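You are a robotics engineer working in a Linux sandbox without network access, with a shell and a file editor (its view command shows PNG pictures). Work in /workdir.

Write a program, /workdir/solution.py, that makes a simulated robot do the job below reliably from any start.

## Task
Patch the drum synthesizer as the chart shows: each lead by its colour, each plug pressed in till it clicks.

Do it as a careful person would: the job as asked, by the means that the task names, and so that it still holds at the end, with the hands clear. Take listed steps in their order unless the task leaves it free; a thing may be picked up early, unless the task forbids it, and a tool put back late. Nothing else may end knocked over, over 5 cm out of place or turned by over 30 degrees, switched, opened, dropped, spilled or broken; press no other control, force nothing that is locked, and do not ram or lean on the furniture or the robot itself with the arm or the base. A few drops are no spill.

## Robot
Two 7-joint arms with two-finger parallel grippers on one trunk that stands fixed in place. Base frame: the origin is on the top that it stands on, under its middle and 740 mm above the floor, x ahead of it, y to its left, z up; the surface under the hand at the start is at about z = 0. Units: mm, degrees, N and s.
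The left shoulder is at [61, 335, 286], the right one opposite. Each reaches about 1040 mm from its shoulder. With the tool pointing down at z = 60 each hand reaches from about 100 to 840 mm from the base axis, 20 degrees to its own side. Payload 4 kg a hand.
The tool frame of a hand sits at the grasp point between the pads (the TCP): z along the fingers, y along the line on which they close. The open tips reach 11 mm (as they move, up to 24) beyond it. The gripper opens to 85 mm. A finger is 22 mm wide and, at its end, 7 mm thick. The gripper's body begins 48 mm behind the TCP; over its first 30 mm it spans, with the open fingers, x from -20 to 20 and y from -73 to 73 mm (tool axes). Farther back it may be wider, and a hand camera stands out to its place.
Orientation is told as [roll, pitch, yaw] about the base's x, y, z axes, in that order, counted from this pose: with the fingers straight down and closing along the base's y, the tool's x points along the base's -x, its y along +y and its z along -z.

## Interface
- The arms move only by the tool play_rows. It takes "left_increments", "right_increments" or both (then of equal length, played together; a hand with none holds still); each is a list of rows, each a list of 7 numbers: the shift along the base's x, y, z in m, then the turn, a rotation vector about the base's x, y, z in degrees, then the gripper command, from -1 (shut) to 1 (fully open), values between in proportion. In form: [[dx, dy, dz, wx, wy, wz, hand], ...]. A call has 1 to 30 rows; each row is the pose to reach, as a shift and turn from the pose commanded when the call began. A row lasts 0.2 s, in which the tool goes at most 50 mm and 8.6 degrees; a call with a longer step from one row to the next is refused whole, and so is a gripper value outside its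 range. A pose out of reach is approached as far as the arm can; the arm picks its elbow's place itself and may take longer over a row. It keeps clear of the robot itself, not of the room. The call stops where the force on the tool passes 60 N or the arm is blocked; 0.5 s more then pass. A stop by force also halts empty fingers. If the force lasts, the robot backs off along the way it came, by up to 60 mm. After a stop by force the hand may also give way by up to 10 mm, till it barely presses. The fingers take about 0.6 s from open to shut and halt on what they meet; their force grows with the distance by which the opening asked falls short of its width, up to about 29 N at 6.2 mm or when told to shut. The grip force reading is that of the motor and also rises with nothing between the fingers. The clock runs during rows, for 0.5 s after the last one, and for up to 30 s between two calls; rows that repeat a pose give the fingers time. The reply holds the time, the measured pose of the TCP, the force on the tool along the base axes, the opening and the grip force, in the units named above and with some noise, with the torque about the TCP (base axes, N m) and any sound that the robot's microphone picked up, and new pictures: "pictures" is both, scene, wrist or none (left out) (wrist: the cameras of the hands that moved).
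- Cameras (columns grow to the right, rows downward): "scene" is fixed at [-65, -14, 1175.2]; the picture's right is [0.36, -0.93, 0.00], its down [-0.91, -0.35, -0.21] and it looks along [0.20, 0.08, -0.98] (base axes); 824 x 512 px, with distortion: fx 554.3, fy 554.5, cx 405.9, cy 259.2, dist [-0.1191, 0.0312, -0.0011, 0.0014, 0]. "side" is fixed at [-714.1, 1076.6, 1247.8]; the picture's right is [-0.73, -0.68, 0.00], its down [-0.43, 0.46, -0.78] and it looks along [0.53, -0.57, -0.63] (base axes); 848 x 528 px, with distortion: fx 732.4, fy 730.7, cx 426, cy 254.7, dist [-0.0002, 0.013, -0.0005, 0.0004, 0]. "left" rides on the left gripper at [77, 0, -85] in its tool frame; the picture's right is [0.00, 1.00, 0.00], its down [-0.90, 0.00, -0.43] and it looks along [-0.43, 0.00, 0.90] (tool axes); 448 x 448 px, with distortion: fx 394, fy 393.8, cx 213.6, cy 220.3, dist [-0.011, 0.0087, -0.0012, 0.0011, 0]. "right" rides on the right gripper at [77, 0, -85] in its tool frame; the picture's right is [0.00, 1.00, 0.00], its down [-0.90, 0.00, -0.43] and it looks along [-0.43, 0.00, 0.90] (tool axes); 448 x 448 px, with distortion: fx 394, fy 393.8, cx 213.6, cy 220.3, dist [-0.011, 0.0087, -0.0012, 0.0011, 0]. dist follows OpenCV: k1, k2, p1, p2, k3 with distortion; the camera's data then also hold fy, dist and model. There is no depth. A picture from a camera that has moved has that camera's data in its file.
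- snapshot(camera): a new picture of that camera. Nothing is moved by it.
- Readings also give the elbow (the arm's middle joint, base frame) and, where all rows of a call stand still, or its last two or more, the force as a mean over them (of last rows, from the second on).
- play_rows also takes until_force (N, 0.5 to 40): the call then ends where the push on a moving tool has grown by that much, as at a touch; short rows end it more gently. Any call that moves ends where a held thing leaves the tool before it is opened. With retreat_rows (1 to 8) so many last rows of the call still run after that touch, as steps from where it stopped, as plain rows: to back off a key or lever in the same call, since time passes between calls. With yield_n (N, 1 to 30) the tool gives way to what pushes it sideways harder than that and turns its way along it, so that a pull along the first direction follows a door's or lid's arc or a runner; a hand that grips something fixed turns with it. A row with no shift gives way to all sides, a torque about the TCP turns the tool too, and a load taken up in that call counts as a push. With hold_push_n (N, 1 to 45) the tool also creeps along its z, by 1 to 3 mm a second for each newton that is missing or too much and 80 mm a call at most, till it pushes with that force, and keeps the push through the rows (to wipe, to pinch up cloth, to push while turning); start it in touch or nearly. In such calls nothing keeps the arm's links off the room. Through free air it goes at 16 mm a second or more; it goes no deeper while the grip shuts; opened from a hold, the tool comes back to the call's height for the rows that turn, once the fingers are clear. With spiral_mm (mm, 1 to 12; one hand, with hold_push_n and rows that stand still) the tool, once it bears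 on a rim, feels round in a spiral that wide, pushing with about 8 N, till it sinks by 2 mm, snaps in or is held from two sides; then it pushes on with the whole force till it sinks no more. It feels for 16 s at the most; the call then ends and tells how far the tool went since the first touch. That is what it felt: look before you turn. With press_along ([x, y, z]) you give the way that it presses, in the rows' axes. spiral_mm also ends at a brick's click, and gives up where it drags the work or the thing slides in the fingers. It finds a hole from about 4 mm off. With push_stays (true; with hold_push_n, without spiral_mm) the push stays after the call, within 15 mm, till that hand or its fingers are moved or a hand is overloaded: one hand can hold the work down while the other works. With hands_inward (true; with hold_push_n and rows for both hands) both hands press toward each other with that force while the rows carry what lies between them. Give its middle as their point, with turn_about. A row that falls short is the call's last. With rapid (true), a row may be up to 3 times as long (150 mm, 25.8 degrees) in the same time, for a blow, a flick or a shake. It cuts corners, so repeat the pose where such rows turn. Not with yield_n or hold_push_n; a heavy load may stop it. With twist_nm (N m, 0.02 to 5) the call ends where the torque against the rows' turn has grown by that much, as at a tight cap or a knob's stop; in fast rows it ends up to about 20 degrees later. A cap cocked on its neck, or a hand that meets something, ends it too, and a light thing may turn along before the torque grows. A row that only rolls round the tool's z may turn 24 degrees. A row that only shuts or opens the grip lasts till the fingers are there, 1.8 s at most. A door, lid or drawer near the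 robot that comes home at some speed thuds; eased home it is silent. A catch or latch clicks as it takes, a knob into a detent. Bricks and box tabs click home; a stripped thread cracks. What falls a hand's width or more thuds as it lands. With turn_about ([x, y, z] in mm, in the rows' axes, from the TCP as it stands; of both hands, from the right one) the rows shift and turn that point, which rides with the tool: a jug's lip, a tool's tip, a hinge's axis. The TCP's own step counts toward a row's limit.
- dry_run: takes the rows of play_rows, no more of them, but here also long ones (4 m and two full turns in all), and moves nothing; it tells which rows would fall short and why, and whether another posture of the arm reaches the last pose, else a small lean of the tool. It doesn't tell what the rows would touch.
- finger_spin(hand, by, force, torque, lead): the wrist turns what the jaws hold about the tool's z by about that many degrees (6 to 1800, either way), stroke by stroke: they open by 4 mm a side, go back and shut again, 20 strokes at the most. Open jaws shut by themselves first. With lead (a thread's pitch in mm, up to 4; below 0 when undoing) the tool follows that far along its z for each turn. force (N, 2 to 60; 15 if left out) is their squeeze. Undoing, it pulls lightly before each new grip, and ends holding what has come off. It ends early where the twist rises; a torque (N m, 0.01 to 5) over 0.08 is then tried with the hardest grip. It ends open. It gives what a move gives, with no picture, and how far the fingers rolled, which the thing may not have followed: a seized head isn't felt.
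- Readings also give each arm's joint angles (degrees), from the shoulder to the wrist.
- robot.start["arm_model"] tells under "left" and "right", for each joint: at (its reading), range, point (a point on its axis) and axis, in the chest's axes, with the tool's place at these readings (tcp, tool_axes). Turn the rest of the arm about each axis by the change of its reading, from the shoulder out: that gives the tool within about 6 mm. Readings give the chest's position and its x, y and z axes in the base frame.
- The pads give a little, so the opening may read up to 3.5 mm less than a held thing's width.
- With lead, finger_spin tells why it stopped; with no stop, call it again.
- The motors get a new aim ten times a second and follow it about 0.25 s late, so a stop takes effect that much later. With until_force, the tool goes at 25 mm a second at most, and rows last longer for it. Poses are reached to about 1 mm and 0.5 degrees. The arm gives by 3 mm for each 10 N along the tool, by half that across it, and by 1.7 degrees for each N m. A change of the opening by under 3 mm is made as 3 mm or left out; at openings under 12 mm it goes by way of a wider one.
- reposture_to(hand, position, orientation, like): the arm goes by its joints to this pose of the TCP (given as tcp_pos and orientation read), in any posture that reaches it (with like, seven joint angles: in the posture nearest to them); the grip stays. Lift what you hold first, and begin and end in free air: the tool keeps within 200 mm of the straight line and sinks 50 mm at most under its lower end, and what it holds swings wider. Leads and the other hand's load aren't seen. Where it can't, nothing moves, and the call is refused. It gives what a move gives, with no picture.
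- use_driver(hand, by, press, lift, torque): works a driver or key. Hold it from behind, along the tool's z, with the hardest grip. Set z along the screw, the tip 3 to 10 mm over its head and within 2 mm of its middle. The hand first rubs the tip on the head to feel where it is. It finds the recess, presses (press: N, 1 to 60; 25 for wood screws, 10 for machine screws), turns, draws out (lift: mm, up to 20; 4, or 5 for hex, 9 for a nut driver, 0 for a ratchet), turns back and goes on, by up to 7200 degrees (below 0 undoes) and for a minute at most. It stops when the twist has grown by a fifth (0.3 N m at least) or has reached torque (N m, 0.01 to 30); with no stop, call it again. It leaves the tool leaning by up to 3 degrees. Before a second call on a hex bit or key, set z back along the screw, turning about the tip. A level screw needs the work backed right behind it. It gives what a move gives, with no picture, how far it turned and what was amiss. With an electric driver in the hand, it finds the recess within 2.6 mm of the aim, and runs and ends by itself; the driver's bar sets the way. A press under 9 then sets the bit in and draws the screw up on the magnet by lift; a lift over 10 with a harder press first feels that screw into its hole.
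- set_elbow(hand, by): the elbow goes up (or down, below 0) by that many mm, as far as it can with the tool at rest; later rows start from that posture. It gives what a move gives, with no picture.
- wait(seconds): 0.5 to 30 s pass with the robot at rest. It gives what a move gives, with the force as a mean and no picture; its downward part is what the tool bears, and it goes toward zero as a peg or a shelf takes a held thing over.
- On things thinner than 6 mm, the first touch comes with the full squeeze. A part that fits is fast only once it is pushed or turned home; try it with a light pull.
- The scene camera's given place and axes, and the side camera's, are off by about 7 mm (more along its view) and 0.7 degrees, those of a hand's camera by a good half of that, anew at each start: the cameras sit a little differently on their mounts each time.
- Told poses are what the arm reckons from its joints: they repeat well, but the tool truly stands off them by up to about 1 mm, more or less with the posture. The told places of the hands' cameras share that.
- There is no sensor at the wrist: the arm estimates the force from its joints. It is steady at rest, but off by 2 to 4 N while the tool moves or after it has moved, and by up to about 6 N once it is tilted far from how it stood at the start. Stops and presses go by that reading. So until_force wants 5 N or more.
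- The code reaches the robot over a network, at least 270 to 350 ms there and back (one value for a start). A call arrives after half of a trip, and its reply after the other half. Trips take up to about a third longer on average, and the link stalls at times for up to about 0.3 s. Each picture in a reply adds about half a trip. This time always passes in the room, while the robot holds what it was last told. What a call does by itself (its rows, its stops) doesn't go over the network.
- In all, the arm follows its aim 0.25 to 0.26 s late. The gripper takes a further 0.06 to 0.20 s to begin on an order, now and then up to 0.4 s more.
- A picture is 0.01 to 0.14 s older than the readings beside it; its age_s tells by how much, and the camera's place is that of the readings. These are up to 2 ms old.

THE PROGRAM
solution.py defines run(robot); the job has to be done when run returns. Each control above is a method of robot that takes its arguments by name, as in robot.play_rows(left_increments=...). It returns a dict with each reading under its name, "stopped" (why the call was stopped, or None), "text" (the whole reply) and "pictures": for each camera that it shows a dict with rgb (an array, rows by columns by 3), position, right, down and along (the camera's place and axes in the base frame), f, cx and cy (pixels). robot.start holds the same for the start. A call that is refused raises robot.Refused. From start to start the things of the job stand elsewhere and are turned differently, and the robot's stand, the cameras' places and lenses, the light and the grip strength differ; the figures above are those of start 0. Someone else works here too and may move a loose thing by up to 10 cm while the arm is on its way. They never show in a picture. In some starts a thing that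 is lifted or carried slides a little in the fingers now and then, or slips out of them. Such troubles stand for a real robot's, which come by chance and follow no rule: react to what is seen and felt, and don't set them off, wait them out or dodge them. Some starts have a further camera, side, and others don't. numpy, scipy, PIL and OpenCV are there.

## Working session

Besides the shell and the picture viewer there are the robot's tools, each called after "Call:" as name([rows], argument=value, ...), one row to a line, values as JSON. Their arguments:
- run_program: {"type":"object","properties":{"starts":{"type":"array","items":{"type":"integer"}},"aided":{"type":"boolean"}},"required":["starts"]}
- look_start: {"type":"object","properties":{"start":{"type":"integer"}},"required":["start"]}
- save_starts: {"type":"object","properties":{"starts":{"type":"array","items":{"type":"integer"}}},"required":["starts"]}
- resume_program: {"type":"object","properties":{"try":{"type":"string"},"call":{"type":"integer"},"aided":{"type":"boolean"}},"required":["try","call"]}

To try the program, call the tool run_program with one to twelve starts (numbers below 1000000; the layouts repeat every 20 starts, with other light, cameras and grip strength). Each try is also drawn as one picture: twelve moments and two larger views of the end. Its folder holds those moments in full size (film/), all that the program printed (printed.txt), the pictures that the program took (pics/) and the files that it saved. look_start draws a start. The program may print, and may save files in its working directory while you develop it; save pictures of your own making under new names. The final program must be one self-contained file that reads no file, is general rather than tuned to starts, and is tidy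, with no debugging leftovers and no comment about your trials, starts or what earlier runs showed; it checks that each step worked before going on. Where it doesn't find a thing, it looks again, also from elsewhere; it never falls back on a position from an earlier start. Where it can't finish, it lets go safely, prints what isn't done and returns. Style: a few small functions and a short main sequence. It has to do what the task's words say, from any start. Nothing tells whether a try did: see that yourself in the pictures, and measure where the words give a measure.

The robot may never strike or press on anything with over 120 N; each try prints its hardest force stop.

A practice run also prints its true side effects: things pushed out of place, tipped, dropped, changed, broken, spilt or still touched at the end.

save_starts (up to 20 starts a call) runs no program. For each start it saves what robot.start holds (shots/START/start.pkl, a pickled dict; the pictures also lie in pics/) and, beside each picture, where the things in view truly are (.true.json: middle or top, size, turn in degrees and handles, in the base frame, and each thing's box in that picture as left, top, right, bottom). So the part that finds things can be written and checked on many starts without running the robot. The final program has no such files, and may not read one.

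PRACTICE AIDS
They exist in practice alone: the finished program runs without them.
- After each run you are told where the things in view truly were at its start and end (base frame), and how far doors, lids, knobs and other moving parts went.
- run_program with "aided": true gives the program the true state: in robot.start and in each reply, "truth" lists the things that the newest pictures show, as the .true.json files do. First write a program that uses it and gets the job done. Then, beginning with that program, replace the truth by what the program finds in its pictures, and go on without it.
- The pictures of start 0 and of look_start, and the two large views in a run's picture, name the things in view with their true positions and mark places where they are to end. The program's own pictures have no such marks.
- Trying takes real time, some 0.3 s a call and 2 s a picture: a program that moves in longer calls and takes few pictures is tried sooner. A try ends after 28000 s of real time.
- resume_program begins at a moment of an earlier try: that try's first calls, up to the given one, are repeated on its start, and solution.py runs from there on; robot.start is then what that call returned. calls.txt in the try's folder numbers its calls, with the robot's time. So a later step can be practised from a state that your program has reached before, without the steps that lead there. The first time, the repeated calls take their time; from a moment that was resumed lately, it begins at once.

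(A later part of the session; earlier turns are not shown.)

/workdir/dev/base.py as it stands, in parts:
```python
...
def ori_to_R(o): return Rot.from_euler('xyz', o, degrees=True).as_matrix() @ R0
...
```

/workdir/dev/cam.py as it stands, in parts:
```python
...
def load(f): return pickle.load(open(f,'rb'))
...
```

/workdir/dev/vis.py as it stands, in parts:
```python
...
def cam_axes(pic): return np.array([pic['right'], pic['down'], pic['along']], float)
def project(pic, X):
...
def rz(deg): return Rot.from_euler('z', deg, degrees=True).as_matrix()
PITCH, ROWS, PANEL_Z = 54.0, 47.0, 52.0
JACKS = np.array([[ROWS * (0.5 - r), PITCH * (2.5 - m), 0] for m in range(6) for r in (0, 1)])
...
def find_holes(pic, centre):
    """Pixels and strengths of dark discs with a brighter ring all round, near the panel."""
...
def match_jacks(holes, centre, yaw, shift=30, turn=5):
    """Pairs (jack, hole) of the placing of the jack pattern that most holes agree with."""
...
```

```bash
cd /workdir && cat dev/base.py dev/kin.py dev/vis.py
```

```text
import numpy as np, cv2, pickle
from scipy.spatial.transform import Rotation as Rot
R0 = np.diag([-1.0, 1.0, -1.0])
def unit(v):
    v = np.asarray(v, float); return v / np.linalg.norm(v)
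def ori_to_R(o): return Rot.from_euler('xyz', o, degrees=True).as_matrix() @ R0
def R_to_ori(R): return Rot.from_matrix(R @ R0).as_euler('xyz', degrees=True)
def tool(z, x):
    z = unit(z); x = unit(np.asarray(x, float) - z * np.dot(x, z))
    return np.column_stack([x, np.cross(z, x), z])
class Rig:
    def __init__(s, robot):
        s.r = robot; s.last = robot.start; s.grip = {h: robot.start[h + '_grip_width'] / 42.5 - 1 for h in ('left', 'right')}
        s.n = 0
    def pose(s, h): return np.array(s.last[h + '_tcp_pos']), ori_to_R(s.last[h + '_orientation'])
    def move(s, h, p=None, R=None, w=None, step=40, turn=7.5, hold=1, **kw):
        p0, Ra = s.pose(h)
        p = p0 if p is None else np.asarray(p, float); R = Ra if R is None else R
        if w is not None: s.grip[h] = w / 42.5 - 1
        g = float(np.clip(s.grip[h], -1, 1))
        rv = Rot.from_matrix(R @ Ra.T).as_rotvec(degrees=True)
        n = int(max(1, np.ceil(np.linalg.norm(p - p0) / step), np.ceil(np.linalg.norm(rv) / turn)))
        if n + hold > 30:
            s.move(h, (p + p0) / 2, Rot.from_rotvec(rv / 2, degrees=True).as_matrix() @ Ra, step=step, turn=turn, hold=0)
            return s.move(h, p, R, step=step, turn=turn, hold=hold, **kw)
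        rows = [[*((p - p0) * f / 1000), *(rv * f), g] for f in list(np.arange(1, n + 1) / n) + [1] * hold]
        kw.setdefault('pictures', 'none')
        s.last = s.r.play_rows(**{h + '_increments': [[float(x) for x in r] for r in rows]}, **kw)
        q, Rq = s.pose(h)
        print('move', h, np.round(p, 1), 'err', np.round(q - p, 1), 'ang %.1f' % np.degrees(Rot.from_matrix(Rq @ R.T).magnitude()), 'F', s.last[h + '_contact_force'], 'w', s.last[h + '_grip_width'], s.last['stopped'], 'q', np.round(s.last[h + '_joint angles']).astype(int), 't', s.last['t'])
        return s.last
    def snap(s, cam, name=None):
        rep = s.r.snapshot(camera=cam); pic = rep['pictures'][cam]
        s.n += 1
        name = name or '%03d_%s' % (s.n, cam)
        pickle.dump((pic, {k: v for k, v in s.last.items() if k != 'pictures'}), open(name + '.pkl', 'wb'))
        cv2.imwrite('my_' + name + '.png', pic['rgb'][:, :, ::-1])
        return pic
class Chain:
    """Forward and inverse kinematics of one arm, in the base frame."""
    def __init__(s, start, hand):
        m = start['arm_model'][hand]
        o = np.array(start['chest position'])
        s.at, s.axis = np.array(m['at']), np.array([unit(a) for a in m['axis']])
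        s.point, s.tcp = np.array(m['point']) + o, np.array(m['tcp']) + o
        s.R = Rot.from_matrix(np.array(m['tool_axes']).T).as_matrix()
        s.lo, s.hi = np.array(m['range']).T
        s.side = np.sign(s.point[0][1])
    def fk(s, q):
        R, t, pts, axs = np.eye(3), np.zeros(3), [], []
        for a, p, T in zip(s.axis, s.point, Rot.from_rotvec(s.axis * (np.asarray(q) - s.at)[:, None], degrees=True).as_matrix()):
            pts.append(R @ p + t); axs.append(R @ a)
            t = t + R @ (p - T @ p); R = R @ T
        return R @ s.tcp + t, R @ s.R, np.array(pts), np.array(axs)
    def ik(s, p, R, q, n=50):
        q = np.array(q, float)
        lift = np.array([0.35, 0.35 * s.side, 1.0])
        for i in range(n):
            c, C, pts, axs = s.fk(q)
            e = np.r_[(p - c) / 300, Rot.from_matrix(R @ C.T).as_rotvec()]
            J = np.vstack([np.cross(axs, c - pts).T / 300, axs.T])
            Ji = J.T @ np.linalg.inv(J @ J.T + 1e-3 * np.eye(6))
            g = np.zeros(7)
            if i < n - 10:
                g[:3] = np.cross(axs[:3], pts[3] - pts[:3]) @ lift / 1000
            dq = Ji @ (e - J @ g) + g
            q += np.degrees(dq * min(1, 0.4 / np.abs(dq).max()))
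            q[::2] = (q[::2] + 180) % 360 - 180
            q[1::2] = np.clip(q[1::2], s.lo[1::2], s.hi[1::2])
        return q if np.linalg.norm(e) < 3e-3 else None
    def posture(s, p, R, bend=1):
        w = p - 310 * R[:, 2] - s.point[1]
        return s.ik(p, R, [-s.side * np.degrees(np.arctan2(w[1], w[0])) - 15, 40, -30, 100, 20, 60 * bend, 0])
def intrinsics(pic):
    return np.array([[pic['f'], 0, pic['cx']], [0, pic.get('fy', pic['f']), pic['cy']], [0, 0, 1.0]]), np.asarray(pic.get('dist', np.zeros(5)), float)
def cam_axes(pic): return np.array([pic['right'], pic['down'], pic['along']], float)
def project(pic, X):
    K, (k1, k2, p1, p2, k3) = intrinsics(pic)
    c = (np.asarray(X, float) - pic['position']) @ cam_axes(pic).T
    z = np.maximum(c[..., 2], 1e-3)
    x, y = np.clip(c[..., 0] / z, -2, 2), np.clip(c[..., 1] / z, -2, 2)
    r = x * x + y * y
    return np.stack([K[0, 0] * (x * k + 2 * p1 * x * y + p2 * (r + 2 * x * x)) + K[0, 2],
                     K[1, 1] * (y * k + p1 * (r + 2 * y * y) + 2 * p2 * x * y) + K[1, 2]], -1)
def rays(pic, uv):
    n = cv2.undistortPoints(np.asarray(uv, float).reshape(-1, 1, 2), *intrinsics(pic)).reshape(-1, 2)
    return np.c_[n, np.ones(len(n))] @ cam_axes(pic)
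def on_plane(pic, uv, point, normal=(0, 0, 1.0)):
    d, o = rays(pic, uv), pic['position']
    return o + d * (np.dot(np.subtract(point, o), normal) / (d @ normal))[:, None]
def sample(pic, X, image=None):
    uv = project(pic, X).astype(np.float32)
    image = pic['rgb'] if image is None else image
    return cv2.remap(image, uv[..., 0], uv[..., 1], cv2.INTER_LINEAR, borderValue=0)
def grid(centre, half, step):
    t = np.arange(-half, half + step / 2, step)
    a, b = np.meshgrid(t, t, indexing='ij')
    return np.stack([a, b, 0 * a], -1) + centre
def rz(deg): return Rot.from_euler('z', deg, degrees=True).as_matrix()
PITCH, ROWS, PANEL_Z = 54.0, 47.0, 52.0
JACKS = np.array([[ROWS * (0.5 - r), PITCH * (2.5 - m), 0] for m in range(6) for r in (0, 1)])
def find_panel(pic, centre):
    G = grid([centre[0], centre[1], PANEL_Z], 360, 4.0)
    img = sample(pic, G, cv2.GaussianBlur(pic['rgb'], (0, 0), 1.5)).astype(np.float32)
    L = np.log(img + 12)
    feat = np.dstack([L.mean(2), 3 * (L[..., 1] - L[..., 0])])
    feat -= np.median(feat[img.sum(2) > 0], 0)
    feat[img.sum(2) == 0] = 0
    T = grid([0, 0, 0], 200, 4.0); best = (-1,)
    for yaw in range(-50, 51, 2):
        u, v, _ = np.moveaxis(T @ rz(yaw), -1, 0)
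        m = np.floor(3 - v / PITCH).astype(int)
        inside = (m >= 0) & (m < 6) & (u > -55) & (u < 90)
        t = np.dstack([np.array([.4, -.7, .4, -.5, .4, -.7])[m % 6], np.array([-.2, -.2, -.2, 1.5, -.2, -.2])[m % 6]]) * inside[..., None]
        sc = cv2.matchTemplate(feat.astype(np.float32), t.astype(np.float32), cv2.TM_CCORR) / (t ** 2).sum()
        i, j = np.unravel_index(sc.argmax(), sc.shape)
        if sc[i, j] > best[0]: best = (sc[i, j], G[i + 50, j + 50], yaw)
    return best
from scipy.optimize import least_squares
from scipy import ndimage
def find_holes(pic, centre):
    """Pixels and strengths of dark discs with a brighter ring all round, near the panel."""
    G = grid(centre, 180, 0.5)
    seen = sample(pic, G, np.full(pic['rgb'].shape[:2], 255, np.uint8))
    L = np.log(sample(pic, G, pic['rgb'].mean(2).astype(np.float32)) + 15)
    L = cv2.GaussianBlur(L, (0, 0), 0.8)
    def ring(r): return np.array([ndimage.shift(L, (r * np.cos(a), r * np.sin(a)), order=1) for a in np.arange(8) * np.pi / 4])
    outer, inner = ring(5.4), ring(2.2)
    strength = np.where(cv2.erode(seen, np.ones((21, 21))) == 255, outer.min(0) - np.maximum(L, inner.mean(0)), 0)
    smooth = cv2.GaussianBlur(outer.mean(0) - inner.mean(0), (0, 0), 1.0)
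    out = []
    for i, j in np.argwhere((strength > 0.06) & (strength == cv2.dilate(strength, np.ones((11, 11))))):
        a, b = np.unravel_index(smooth[i - 2:i + 3, j - 2:j + 3].argmax(), (5, 5))
        a, b = a + i - 2, b + j - 2
        vertex = lambda v: np.clip(0.5 * (v[2] - v[0]) / max(2 * v[1] - v[0] - v[2], 1e-6), -1, 1)
        out.append([*(G[a, b] + [0.5 * vertex(smooth[a - 1:a + 2, b]), 0.5 * vertex(smooth[a, b - 1:b + 2]), 0]), strength[i, j]])
    return np.reshape(out, (-1, 4))
def match_jacks(holes, centre, yaw, shift=30, turn=5):
    """Pairs (jack, hole) of the placing of the jack pattern that most holes agree with."""
    best = (0, [])
    for a in yaw + np.arange(-turn, turn + 0.1, 0.7):
        off = (holes[None, :, :2] - (centre + JACKS @ rz(a).T)[:, None, :2])
        j, h = np.nonzero(np.linalg.norm(off, axis=2) < shift)
        o = off[j, h]
        vote = np.maximum(0, 1 - ((o[:, None] - o[None]) ** 2).sum(2) / 3.5 ** 2) * (0.3 + np.minimum(holes[h, 3], 0.5))
        if len(o) and vote.sum(1).max() > best[0]:
            k = vote.sum(1).argmax()
            best = (vote[k].sum(), list(zip(j[vote[k] > 0], h[vote[k] > 0])))
    return best[1]
```

```bash
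cd /workdir && cat dev/e3.py dev/e4.py dev/t3.py dev/mont.py dev/cam.py
```

```text
def run(robot):
    g = Rig(robot)
    g.move('right', [380,-450,400], tool([0,0,-1],[0,1,0]))
    a=np.radians(2); d=np.array([-np.sin(a),np.cos(a),0]); c=np.array([343,-207,6.])
    R = tool([0,0,-1],-d)
    tip=c+25*d
    p=tip-d*12.5+d*11
    g.move('left', [p[0],p[1]+100,330], R, w=24)
    g.move('left', [p[0],p[1],60], R,hold=2); g.snap('left','a0')
    g.move('left', [p[0],p[1],25],R,step=8,hold=2)
    g.move('left', [p[0],p[1],25], R,w=0,hold=3)
    g.move('left', [p[0],p[1],150], R); g.snap('left','a1')
    t=np.radians(40); d=np.array([np.sin(t),0,-np.cos(t)]); n=np.array([np.cos(t),0,np.sin(t)]); a=np.array([0,-1,0.])
    P=np.array([340,-150,230.])   # front face of body
    RA=tool(a,-d)
    g.move('left',P+12.5*d-19*a,RA); g.snap('left','a2'); g.snap('scene','s0')
    ph=np.radians(12)
    RB=tool(np.cos(ph)*d-np.sin(ph)*n,n); zb=RB[:,2]
    pb=P-5*d-24*zb
    g.move('right',pb-100*zb+40*n,RB,w=30); g.snap('right','b0')
    g.move('right',pb-30*zb+30*n,RB); g.snap('right','b1'); g.snap('left','a3')
    g.move('right',pb,RB,step=8,hold=2); g.snap('right','b2'); g.snap('left','a4'); g.snap('scene','s1')
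    print(g.last['text'])
    g.move('right',pb,RB,w=0,hold=3); g.snap('left','a5')
    g.move('left',w=24,hold=3)
    g.move('left',P+12.5*d-60*a,RA); g.snap('left','a6'); g.snap('right','b3'); g.snap('scene','s2')
    g.move('right',pb,tool([0,0,-1],[1,0,0])); g.snap('right','b4'); g.snap('scene','s3')
    print(g.last['text'])
def T(az,lean=0):
    x=np.array([np.cos(np.radians(az)),np.sin(np.radians(az)),0]); l=np.radians(lean)
    return tool(np.sin(l)*x+[0,0,-np.cos(l)],x+[0,0,1])
def run(robot):
    g = Rig(robot)
    C={h:Chain(robot.start,h) for h in ('left','right')}
    def go(h,p,R):
        q=C[h].posture(np.array(p,float),R)
        t=g.last['t']
        g.last=robot.reposture_to(hand=h,position=[float(x) for x in p],orientation=[float(x) for x in R_to_ori(R)],like=[float(x) for x in q])
        print('go',h,np.round(p),np.round(q),g.last[h+'_joint angles'],np.round(g.last[h+'_tcp_pos']-np.array(p),1),g.last['stopped'],round(g.last['t']-t,1))
    p,R=g.pose('left'); g.move('left',[p[0],p[1],400])
    go('left',(400,330,450),T(-150)); g.snap('left','chart')
    go('left',(340,430,330),T(0)); g.snap('left','lleft')
    p,R=g.pose('right'); g.move('right',[p[0],p[1],360])
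    go('right',(290,50,330),T(0)); pic=g.snap('right','R0')
    sc,c,yaw=find_panel(pic,[220,60]); print('panel',sc,c,yaw)
    for k,(az,lean,off) in enumerate([(0,0,(0,0)),(90,20,(0,-40)),(90,-15,(0,40)),(180,0,(10,0)),(-40,0,(0,0))]):
        R=T(az,lean); look=R@np.array([-0.3,0,0.95]); cam=c+[*off,0]-look*230
        g.move('right',cam-R@[77,0,-85],R,hold=3) if k!=4 else go('right',cam-R@[77,0,-85],R)
        g.snap('right','R%d'%(k+1))
    go('right',(400,-420,300),T(0))
    for k,(az,lean,off) in enumerate([(0,0,(0,-40)),(-90,15,(0,-60)),(-90,-15,(0,-40)),(180,-10,(30,-60))]):
        R=T(az,lean); look=R@np.array([-0.3,0,0.95]); cam=c+[*off,0]-look*230
        g.move('left',cam-R@[77,0,-85],R,hold=3) if k else go('left',cam-R@[77,0,-85],R)
        g.snap('left','L%d'%(k+1))
    g.move('left',(280,-170,300),T(-90,25)); g.snap('left','lright')
exec(open('/workdir/dev/base.py').read()); exec(open('/workdir/dev/vis.py').read())
np.set_printoptions(precision=2,suppress=True,linewidth=150)
S=[0,5,22,44,66,110,131,159]
def fix(p,v):
    A=cam_axes(p); q=dict(p); q['position']=p['position']+v[:3]@A
    q['right'],q['down'],q['along']=Rot.from_rotvec(v[3:6],degrees=True).as_matrix()@A
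    return q
def in_tool(p,l,h):
    R=ori_to_R(l[h+'_orientation']); t=np.array(l[h+'_tcp_pos']); q=dict(p)
    q['position']=(p['position']-t)@R
    q['right'],q['down'],q['along']=cam_axes(p)@R
    return q
def outline(w,g):
    y=w/2+g[0]; P=[];D=[]
    for s in (-1,1):
        for a,b,n in (((6,y,g[1]),(-6,y,g[1]),10),((g[2],y,4),(g[2],y,-14),10),((10,y+1.5,g[3]),(10,y+4.5,g[3]),4)):
            a,b=np.array(a)*[1,s,1],np.array(b)*[1,s,1]
            P+=list(np.linspace(a,b,n)); D+=[unit(b-a)*s*(-1 if n==4 else 1)]*n
    return np.array(P),np.array(D)
def edges(cam,img,P,D,reach):
    uv=project(cam,P); t=project(cam,P+D)-uv; n=t[:,::-1]*[1,-1]/np.linalg.norm(t,axis=1,keepdims=True)
    s=np.arange(-reach,reach+.1,.25); X=(uv[:,None]+s[None,:,None]*n[:,None]).astype(np.float32)
    prof=ndimage.gaussian_filter1d(cv2.remap(img,X[...,0],X[...,1],cv2.INTER_LINEAR,borderMode=cv2.BORDER_REPLICATE),4,axis=1,order=1)
    k=prof.argmax(1)
    return uv+s[k,None]*n,n
G0=[0,11,-11,9.8]; E={}; tiles=[];TC=[]
for s in S:
  for h,names in (('right','R0 R1 R2 R3 R4 R5'),('left','chart lleft lright L1 L2 L3')):
    L=[pickle.load(open(f'runs/006_start{s}/{n}.pkl','rb')) for n in names.split()]
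    img=np.max([p['rgb'].mean(2) for p,l in L[:3]],0).astype(np.float32)
    cams=[in_tool(p,l,h) for p,l in L]; cam=cams[0]; TC.append([np.r_[c['position'],c['along']] for c in cams])
    w=L[0][1][h+'_grip_width']; P,D=outline(w,G0); v=np.zeros(6)
    for reach in (30,10,5):
        uv,n=edges(fix(cam,v),img,P,D,reach)
        f=least_squares(lambda v: np.r_[((project(fix(cam,v),P)-uv)*n).sum(1),v/[4,4,8,.4,.4,.4]*.5],v,loss='soft_l1',f_scale=.5); v=f.x
    print(s,h,w,v,round(f.cost,1))
    E[s,h]=(cam,w,uv,n,v)
    o=cv2.cvtColor(img.astype(np.uint8),cv2.COLOR_GRAY2BGR)
    for u in project(fix(cam,v),P): o[int(u[1]+.5)%448,int(u[0]+.5)%448]=(0,0,255)
    tiles.append(o[260:420])
print(np.mean(TC,(0,1)),np.std(TC,(0,1)),np.mean(TC,1).std(0))
cv2.imwrite('w/a.png',np.vstack([np.hstack(tiles[k:k+3]) for k in (0,3,6)]))
D={};x0=[]
for s in S:
    b=pickle.load(open(f'runs/006_start{s}/ba.pkl','rb')); c=b[:3];yaw=b[3]
    D[s]=[]; x0+=[c[0],c[1],yaw,*E[s,'right'][4],*E[s,'left'][4]]
    for n in 'R0 R1 R2 R3 R4 R5 L1 L2 L3 L4'.split():
        p=pickle.load(open(f'runs/006_start{s}/{n}.pkl','rb'))[0]
        H=find_holes(p,c); m=match_jacks(H,c,yaw,15,2)
        D[s].append((n,p,[a for a,b in m],project(p,H[[b for a,b in m],:3])))
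def res(x):
    out=[]
    for k,s in enumerate(S):
        v=x[7+15*k:22+15*k]; J=JACKS*[x[1]/ROWS,x[2]/PITCH,1]@rz(v[2]).T+[v[0],v[1],x[0]]
        out+=[.3*(project(fix(p,v[3:9] if n[0]=='R' else v[9:15]),J[j])-uv).ravel() for n,p,j,uv in D[s]]
        for h,u in (('right',v[3:9]),('left',v[9:15])):
            cam,w,uv,n,_=E[s,h]; out+=[((project(fix(cam,u),outline(w,x[3:7])[0])-uv)*n).sum(1),u/[4,4,8,.4,.4,.4]*.3]
    return np.concatenate(out)
f=least_squares(res,np.r_[50,48,54,G0,x0],loss='soft_l1',f_scale=.5,max_nfev=25); print(f.x[:7]); print(f.x[7:].reshape(8,15)[:,3:])
import sys,cv2,numpy as np
def mont(files,out,cols=3,size=None):
    ims=[cv2.imread(f) if isinstance(f,str) else f for f in files]
    if size: ims=[cv2.resize(i,(int(i.shape[1]*size/i.shape[0]),size),interpolation=cv2.INTER_CUBIC if size>i.shape[0] else cv2.INTER_AREA) for i in ims]
    h=max(i.shape[0] for i in ims); w=max(i.shape[1] for i in ims)
    rows=(len(ims)+cols-1)//cols
    o=np.zeros((rows*h,cols*w,3),np.uint8)
    for k,i in enumerate(ims):
        i=i.copy()
        if isinstance(files[k],str): cv2.putText(i,files[k].split('/')[-1][:-4],(4,14),0,0.5,(255,0,255),1)
        o[k//cols*h:k//cols*h+i.shape[0],k%cols*w:k%cols*w+i.shape[1]]=i
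    cv2.imwrite(out,o)
if __name__=='__main__':
    mont(sys.argv[3:],'/workdir/w/a.png',int(sys.argv[1]),int(sys.argv[2]))
import numpy as np, cv2, pickle
def load(f): return pickle.load(open(f,'rb'))
def K(p): return np.array([[p['f'],0,p['cx']],[0,p.get('fy',p['f']),p['cy']],[0,0,1.]])
def axes(p): return np.array([p['right'],p['down'],p['along']],float)
def rays(p,uv):
    uv=np.asarray(uv,float).reshape(-1,1,2)
    n=cv2.undistortPoints(uv,K(p),np.asarray(p['dist'],float)).reshape(-1,2)
    d=np.c_[n,np.ones(len(n))]@axes(p)
    return d/np.linalg.norm(d,axis=1,keepdims=True)
def onz(p,uv,z):
    d=rays(p,uv); o=np.asarray(p['position']); return o+d*((z-o[2])/d[:,2:3])
def proj(p,X):
    c=(np.asarray(X,float).reshape(-1,3)-p['position'])@axes(p).T
    return cv2.projectPoints(c,np.zeros(3),np.zeros(3),K(p),np.asarray(p['dist'],float))[0].reshape(-1,2)
def tri(obs):
    A=np.zeros((3,3));b=np.zeros(3)
    for p,uv in obs:
        d=rays(p,uv)[0];M=np.eye(3)-np.outer(d,d);A+=M;b+=M@p['position']
    X=np.linalg.solve(A,b)
    return X,[np.round(proj(p,X)[0]-uv,1).tolist() for p,uv in obs]
```

View /workdir/start0/pics/000_scene.png

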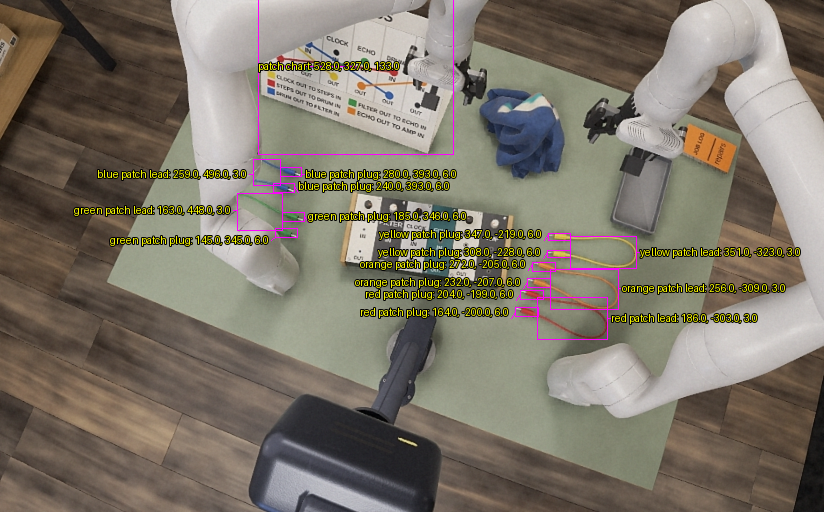

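```bash
cd /workdir && python3 dev/mont.py 4 330 runs/005_start1/my_{a0,a1,a2,b0,b1,b2,a4,a5,a6,b3,b4}.png runs/006_start5/my_R1.png
```

```text
(no output)
```

View /workdir/w/a.png

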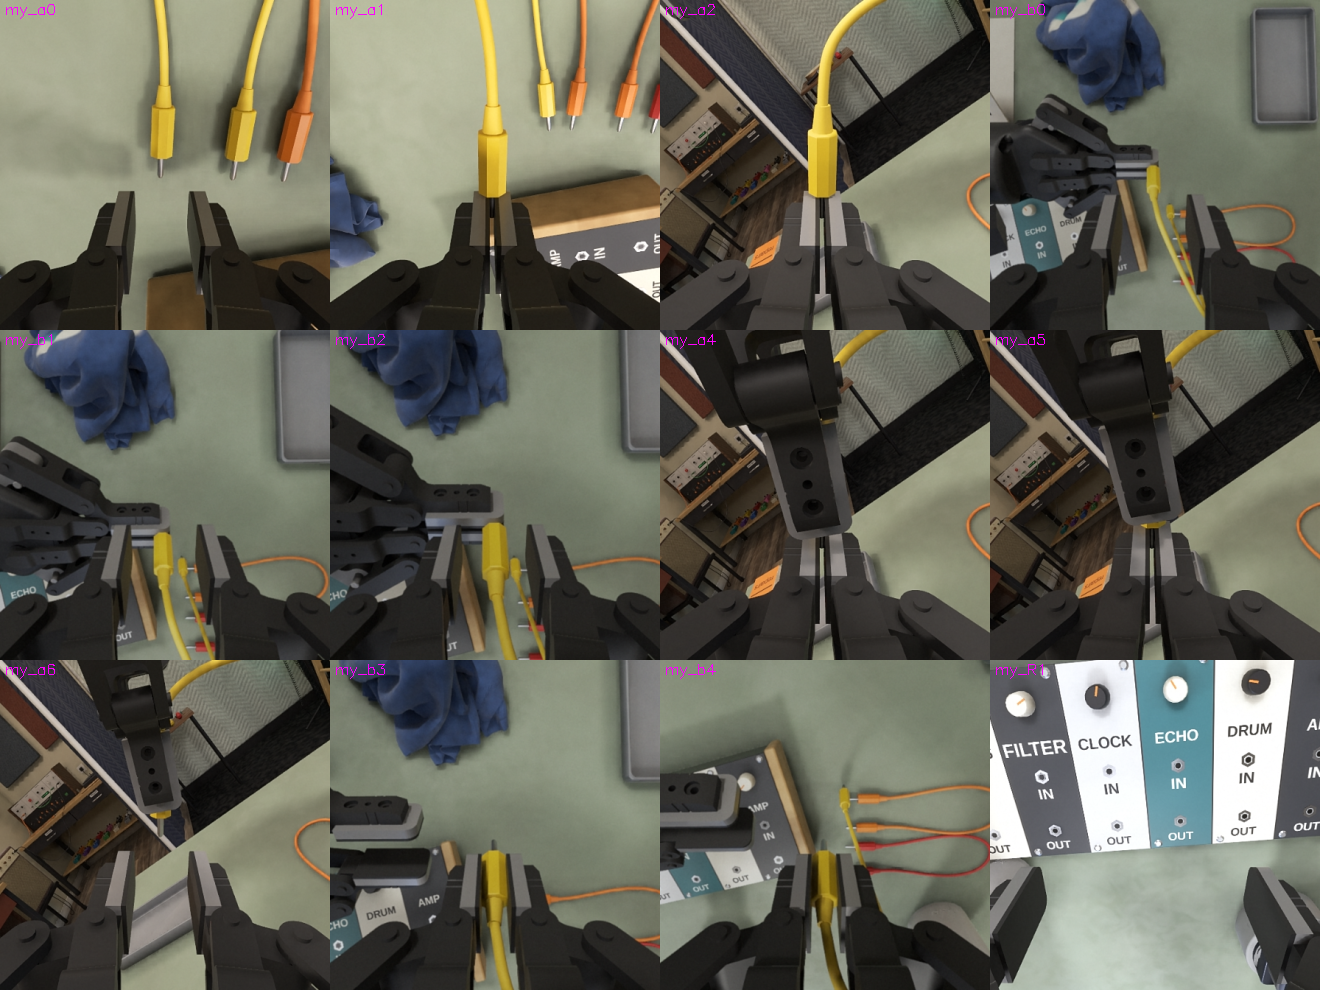

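```bash
cd /workdir && sed -i 's/n=t\[:,::-1\]\*\[1,-1\]/n=t[:,::-1]*[-1,1]/' dev/t3.py && time python3 dev/t3.py
```

```text
0 right 85.1 [ 0.86 -0.66  5.35 -0.48 -0.51  0.31] 5.0
0 left 85.1 [-0.26  1.94 -8.55 -1.16 -0.18  0.1 ] 3.8
5 right 85.2 [ 0.2   4.15 -4.16 -0.89  0.04  0.02] 3.1
5 left 85.2 [-2.14  1.24  3.48 -0.99  0.21 -0.12] 4.4
22 right 85.3 [-0.88  0.99  4.44 -1.2   0.14  0.32] 4.6
22 left 85.3 [-3.64  5.85  3.05 -1.4   0.05 -0.36] 5.1
44 right 85.2 [-1.01 -1.31 -6.11 -0.85  0.07  0.16] 3.5
44 left 85.2 [ 2.19  3.49  5.36 -0.88 -0.06  0.23] 5.6
66 right 85.3 [ 3.78  3.64  0.98 -0.68 -0.05 -0.15] 3.7
66 left 85.3 [ 2.83  3.21  1.09 -1.34  0.01 -0.2 ] 3.8
110 right 85.3 [-3.11  0.28 -3.26 -0.69  0.23  0.16] 3.4
110 left 85.3 [ 3.81  0.3   1.82 -0.99 -0.08  0.35] 4.2
131 right 85.3 [-3.8   0.33 -9.42 -1.21 -0.17 -0.16] 3.7
131 left 85.3 [-1.56 -2.52  0.4  -1.17  0.24  0.12] 4.0
159 right 85.1 [ 1.26  2.19  1.22 -1.48  0.07 -0.13] 4.7
159 left 85.1 [-2.55 -3.81 -5.95 -1.12  0.15  0.15] 3.4
[ 76.84   0.05 -84.23  -0.43   0.     0.9 ] [0.68 0.71 0.46 0.   0.   0.  ] [0.34 0.3  0.41 0.   0.   0.  ]
[50.08 48.03 54.06 -0.56  9.75 -9.41  9.46]
[[ 2.37 -1.75  5.41  0.02  0.11  0.01 -1.42 -0.21 -8.06 -0.13 -0.64  0.23]
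 [-0.53  1.74 -3.69  0.3  -0.27  0.06 -2.4  -1.33  4.07  0.38  0.09 -0.07]
 [-1.55 -1.3   4.92  0.01 -0.15  0.4  -2.16  3.64  3.34 -0.26  0.67 -0.52]
 [-1.24 -2.64 -5.84 -0.2  -0.01  0.24  2.45 -0.01  6.18  1.02  0.06  0.19]
 [ 4.44  1.96  1.28  0.18  0.25 -0.24  3.48 -0.02  1.85  0.36  0.31 -0.26]
 [-4.01 -2.12 -2.67  0.53 -0.17  0.22  3.84 -1.19  2.07 -0.22 -0.04  0.33]
 [-4.49 -2.28 -8.71  0.07 -0.46 -0.04 -2.69 -4.68  0.96 -0.03 -0.23  0.26]
 [ 1.75  0.26  1.59 -0.48  0.29 -0.17 -1.59 -6.34 -5.3   0.15  0.52  0.07]]
real	0m22.635s
user	0m22.034s
sys	0m1.652s
```

View /workdir/w/a.png

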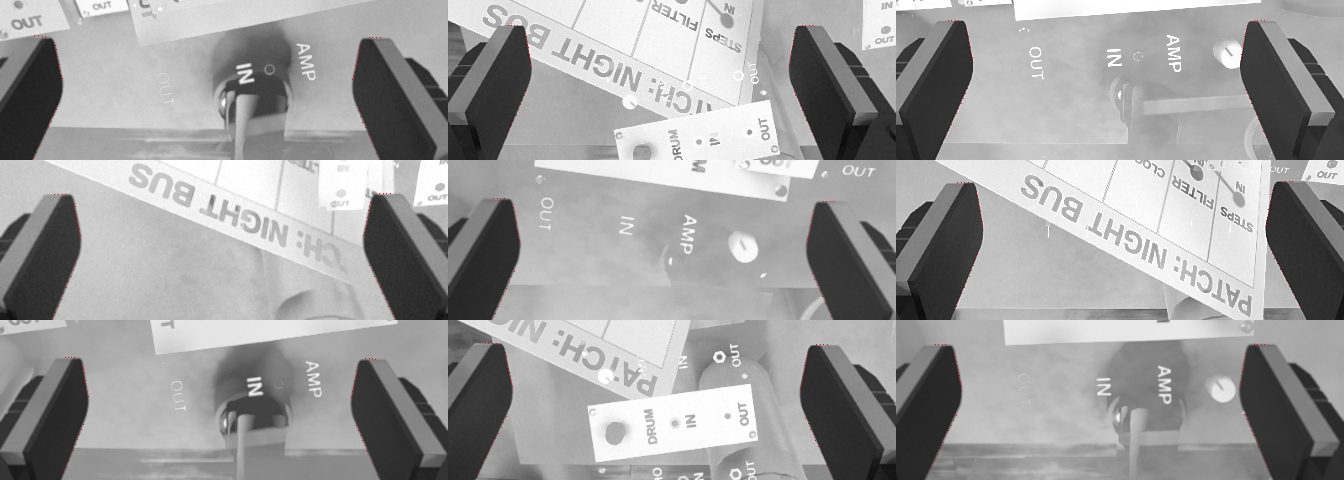

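```bash
cd /workdir
python3 - <<'E'
exec(open('/workdir/dev/base.py').read()); exec(open('/workdir/dev/vis.py').read())
np.set_printoptions(precision=2,suppress=True,linewidth=150)
M=[]
for s in range(20):
    st=pickle.load(open(f'shots/{s}/start.pkl','rb'))
    for h in('left','right'):
        p=st['pictures'][h]; R=ori_to_R(st[h+'_orientation'])
        M.append(np.r_[(p['position']-st[h+'_tcp_pos'])@R,(cam_axes(p)@R).ravel()])
print(np.mean(M,0),np.std(M,0))
print(st['arm_model']['left']['range'],st['arm_model']['right']['range']); print(st.keys()); print(p.keys())
l=pickle.load(open('runs/005_start1/b4.pkl','rb'))[1]; print(l['text']); print({k:v for k,v in l.items() if k!='text'})
E
cat runs/005_start1/calls.txt | cut -c1-150 | head -12
```

```text
[ 77.02  -0.05 -84.24   0.     1.     0.    -0.9    0.    -0.43  -0.43  -0.     0.9 ] [0.59 0.59 0.44 0.   0.   0.   0.   0.   0.   0.   0.   0.  ]
[[-175.0, 175.0], [-126.0, 126.0], [-175.0, 175.0], [2.0, 145.0], [-175.0, 175.0], [-117.0, 117.0], [-175.0, 175.0]] [[-175.0, 175.0], [-126.0, 126.0], [-175.0, 175.0], [2.0, 145.0], [-175.0, 175.0], [-117.0, 117.0], [-175.0, 175.0]]
dict_keys(['stopped', 'text', 't', 'left_tcp_pos', 'left_orientation', 'left_contact_force', 'left_moment', 'left_grip_width', 'left_gripper_force', 'left_joint angles', 'left_elbow', 'right_tcp_pos', 'right_orientation', 'right_contact_force', 'right_moment', 'right_grip_width', 'right_gripper_force', 'right_joint angles', 'right_elbow', 'chest position', 'chest axes', 'pictures', 'arm_model'])
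dict_keys(['position', 'right', 'down', 'along', 'f', 'cx', 'cy', 'fy', 'dist', 'model', 'age_s', 'rgb'])
t: 41.3
left_tcp_pos: [348.0, -90.1, 219.9]
left_orientation: [-90.4, 50.1, -0.2]
left_contact_force: [-2.6, 0.1, 1.4]
left_moment: [0.01, -0.09, 0.47]
left_grip_width: 24.1
left_gripper_force: 0.1
left_joint angles: [-10.6, 67.2, -43.5, 130.7, 69.8, -54.6, 60.5]
left_elbow: [437.9, 408.1, 452.9]
right_tcp_pos: [325.5, -150.3, 255.4]
right_orientation: [0.0, -0.2, 179.7]
right_contact_force: [-0.1, -2.2, 0.6]
right_moment: [0.37, -0.09, 0.03]
right_grip_width: 12.0
right_gripper_force: 29.8
right_joint angles: [-93.4, -57.3, -61.7, 109.6, -48.9, 101.3, 35.5]
right_elbow: [73.0, 27.0, 509.0]
right joints allow a turn about the tool's z of: [220.0, -190.0]
chest position: [-0.2, 0.1, 285.9]
chest axes: [[1.0, 0.0, 0.0], [0.0, 1.0, 0.0], [0.0, 0.0, 1.0]]
{'stopped': None, 't': 41.3, 'left_tcp_pos': [348.0, -90.1, 219.9], 'left_orientation': [-90.4, 50.1, -0.2], 'left_contact_force': [-2.6, 0.1, 1.4], 'left_moment': [0.01, -0.09, 0.47], 'left_grip_width': 24.1, 'left_gripper_force': 0.1, 'left_joint angles': [-10.6, 67.2, -43.5, 130.7, 69.8, -54.6, 60.5], 'left_elbow': [437.9, 408.1, 452.9], 'right_tcp_pos': [325.5, -150.3, 255.4], 'right_orientation': [0.0, -0.2, 179.7], 'right_contact_force': [-0.1, -2.2, 0.6], 'right_moment': [0.37, -0.09, 0.03], 'right_grip_width': 12.0, 'right_gripper_force': 29.8, 'right_joint angles': [-93.4, -57.3, -61.7, 109.6, -48.9, 101.3, 35.5], 'right_elbow': [73.0, 27.0, 509.0], "right joints allow a turn about the tool's z of": [220.0, -190.0], 'chest position': [-0.2, 0.1, 285.9], 'chest axes': [[1.0, 0.0, 0.0], [0.0, 1.0, 0.0], [0.0, 0.0, 1.0]]}
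1 3.3 s play_rows
2 7.0 s play_rows
3 9.9 s play_rows
4 10.2 s snapshot
5 12.7 s play_rows
6 14.3 s play_rows
7 16.2 s play_rows
8 16.5 s snapshot
9 20.4 s play_rows
10 20.7 s snapshot
11 21.3 s snapshot
12 25.2 s play_rows
```

```bash
cd /workdir && cat > dev/t4.py <<'E'
exec(open('/workdir/dev/base.py').read()); exec(open('/workdir/dev/vis.py').read())
np.set_printoptions(precision=2,suppress=True,linewidth=150)
def fix(p,v):
    A=cam_axes(p); q=dict(p); q['position']=p['position']+v[:3]@A
    q['right'],q['down'],q['along']=Rot.from_rotvec(v[3:6],degrees=True).as_matrix()@A
    return q
for s in [0,5,22,44]:
    b=pickle.load(open(f'runs/006_start{s}/ba.pkl','rb')); c=b[:3];yaw=b[3]
    D=[]
    for n in 'R0 R1 R2 R3 R4 R5 L1 L2 L3 L4'.split():
        p,l=pickle.load(open(f'runs/006_start{s}/{n}.pkl','rb')); h='right' if n[0]=='R' else 'left'
        H=find_holes(p,c); m=match_jacks(H,c,yaw,15,2)
        R=ori_to_R(l[h+'_orientation']); q=dict(p); q['position']=np.array(l[h+'_tcp_pos'])+R@[77,0,-85]
        D.append((n,p,q,[a for a,b in m],project(p,H[[b for a,b in m],:3])))
    print(np.array([d[1]['position']-d[2]['position'] for d in D]).T)
    for k in (1,2):
        def res(v):
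            J=JACKS*[48/ROWS,1,1]@rz(v[2]).T+[v[0],v[1],50]
            return np.concatenate([(project(fix(d[k],v[3:9] if d[0][0]=='R' else v[9:15]),J[d[3]])-d[4]).ravel() for d in D])
        f=least_squares(res,np.r_[c[0],c[1],yaw,np.zeros(12)],loss='soft_l1',f_scale=.5); print(s,k,np.median(np.abs(f.fun)).round(2),f.x[3:])
E
python3 dev/t4.py
```

```text
[[-1.25 -1.2  -1.   -1.37 -0.8  -1.22  0.35  0.37  0.1   0.49]
 [ 0.14  0.22  0.26 -0.4   0.47  0.38  0.93  1.    1.36  0.78]
 [-1.37 -1.3  -1.21 -1.27 -1.4  -1.03 -0.26 -0.52 -0.01 -0.24]]
0 1 0.53 [ 2.61 -0.5   6.32 -0.27  0.13  0.44 -1.47  1.46 -7.14 -0.53 -0.71  0.46]
0 2 0.23 [ 1.6  -0.74  7.26 -0.26  0.03 -0.51 -0.29  0.04 -6.8  -0.2  -0.23 -0.47]
[[-0.15 -0.05 -0.13 -0.07 -0.1  -0.24 -0.45 -0.5  -0.5  -0.17]
 [-1.17 -0.9  -0.9  -1.29 -0.68 -0.75 -0.03  0.01  0.45  0.29]
 [-1.17 -0.73 -0.98 -1.04 -1.07 -1.   -0.63 -0.46 -0.08 -0.52]]
5 1 0.22 [ 1.29  1.14 -2.71  0.4   0.07  0.06 -2.54 -1.09  4.29  0.32  0.08 -0.03]
5 2 0.12 [ 0.74  1.21 -1.96  0.33 -0.09  0.08 -1.48 -2.02  4.46  0.59  0.27 -0.05]
[[ 0.55  0.55  0.87  0.76  1.1   0.66 -0.55 -0.57 -0.62 -0.31]
 [-0.63 -0.5  -0.77 -0.96 -0.64 -0.43 -0.82 -0.72 -0.21 -0.85]
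 [-0.96 -1.33 -1.33 -1.31 -1.13 -1.5  -0.53 -0.33 -0.34 -0.14]]
22 1 0.32 [-1.42 -4.06  4.95  0.62 -0.07 -0.33 -3.12  2.67  4.07 -0.09  0.57 -1.21]
22 2 0.14 [-0.88 -2.75  6.31  0.22 -0.05  0.36 -3.86  2.61  4.32 -0.07  0.17 -0.49]
[[ 0.3   0.4   0.15  0.31  0.35  0.25  0.85  0.75  0.87  0.94]
 [ 0.69  1.08  1.01  0.72  1.3   1.21 -0.68 -0.17 -0.13 -0.21]
 [-1.17 -1.33 -1.21 -1.17 -1.33 -1.03 -0.33 -0.55 -0.54 -0.32]]
44 1 0.27 [-2.38 -3.42 -5.58 -0.06 -0.2   0.35  2.26  1.04  5.66  0.84 -0.05  0.35]
44 2 0.2 [-2.88 -3.98 -4.48 -0.04 -0.3   0.33  1.65  0.65  6.72  0.74 -0.1   0.39]
```

```bash
cd /workdir && python3 - <<'E'
s=open('dev/t3.py').read()
s=s.replace("q['position']=(p['position']-t)@R","q['position']=np.array([77,0,-85.])")
s=s.replace("p=pickle.load(open(f'runs/006_start{s}/{n}.pkl','rb'))[0]","p,l=pickle.load(open(f'runs/006_start{s}/{n}.pkl','rb')); h='right' if n[0]=='R' else 'left'; p['position']=np.array(l[h+'_tcp_pos'])+ori_to_R(l[h+'_orientation'])@[77,0,-85]")
s=s.replace("G0=[0,11,-11,9.8]","G0=[-.56,9.75,-9.41,9.46]")
s=s.replace("print(s,h,w,v,round(f.cost,1))","pass")
s+="\nprint(f.x[7:].reshape(8,15)[:,3:]-np.reshape(x0,(8,15))[:,3:]); print(cam_axes(cam).round(4).tolist())"
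open('dev/t3.py','w').write(s)
E
python3 dev/t3.py | tail -19
```

```text
[ 77.     0.   -85.    -0.43   0.     0.9 ] [0. 0. 0. 0. 0. 0.] [0. 0. 0. 0. 0. 0.]
[ 50.24  48.02  54.03   0.07  11.1  -10.87   9.13]
[[ 2.21 -0.45  7.08 -0.31  0.09  0.    0.01  0.41 -7.23 -0.23 -0.21  0.08]
 [ 1.34  1.61 -2.58  0.27  0.03  0.03 -2.01 -1.78  4.47  0.54  0.15 -0.11]
 [-0.66 -2.25  5.76  0.14 -0.02  0.42 -3.46  2.86  3.84 -0.1   0.25 -0.43]
 [-2.47 -3.39 -4.88 -0.13 -0.21  0.31  0.92  1.44  6.55  0.58 -0.24  0.27]
 [ 3.31  1.22  2.1   0.27  0.02 -0.2   0.88  1.34  2.19 -0.02 -0.29 -0.11]
 [-2.07 -2.32 -2.02  0.49  0.14  0.2   4.32 -2.39  2.2   0.14  0.03  0.3 ]
 [-3.66 -1.47 -7.24 -0.14 -0.32 -0.1  -1.08 -5.04  1.52  0.15  0.13  0.17]
 [ 0.56 -1.21  2.84 -0.25  0.08 -0.14 -3.79 -5.   -5.09 -0.21  0.02  0.21]]
[[ 0.65  0.64 -0.03 -0.26  0.26 -0.1  -0.08  0.49 -0.18 -0.16 -0.04 -0.01]
 [ 0.03 -0.13  0.1   0.17  0.01  0.02 -0.07 -0.73  0.4   0.51 -0.02  0.  ]
 [-0.13 -0.34  0.29  0.3  -0.05  0.02  0.37  0.26  0.05 -0.03  0.18 -0.05]
 [-0.64  0.3  -0.09 -0.07 -0.23  0.09 -0.58 -0.46  0.33  0.38 -0.25  0.09]
 [ 0.13  0.21  0.05 -0.01  0.03 -0.   -0.92  0.31 -0.   -0.06 -0.39  0.12]
 [-0.15 -0.61  0.27  0.41 -0.04  0.03  0.05 -0.08  0.14  0.15 -0.01 -0.01]
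 [-0.54  0.33 -0.11 -0.07 -0.19  0.08 -0.11 -0.31  0.22  0.27 -0.04  0.  ]
 [-0.17  0.17  0.05  0.01 -0.07  0.04 -0.17  0.35 -0.15 -0.1  -0.05  0.02]]
[[0.0003, 1.0001, 0.0004], [-0.9029, 0.0004, -0.43], [-0.4299, -0.0001, 0.9029]]
```

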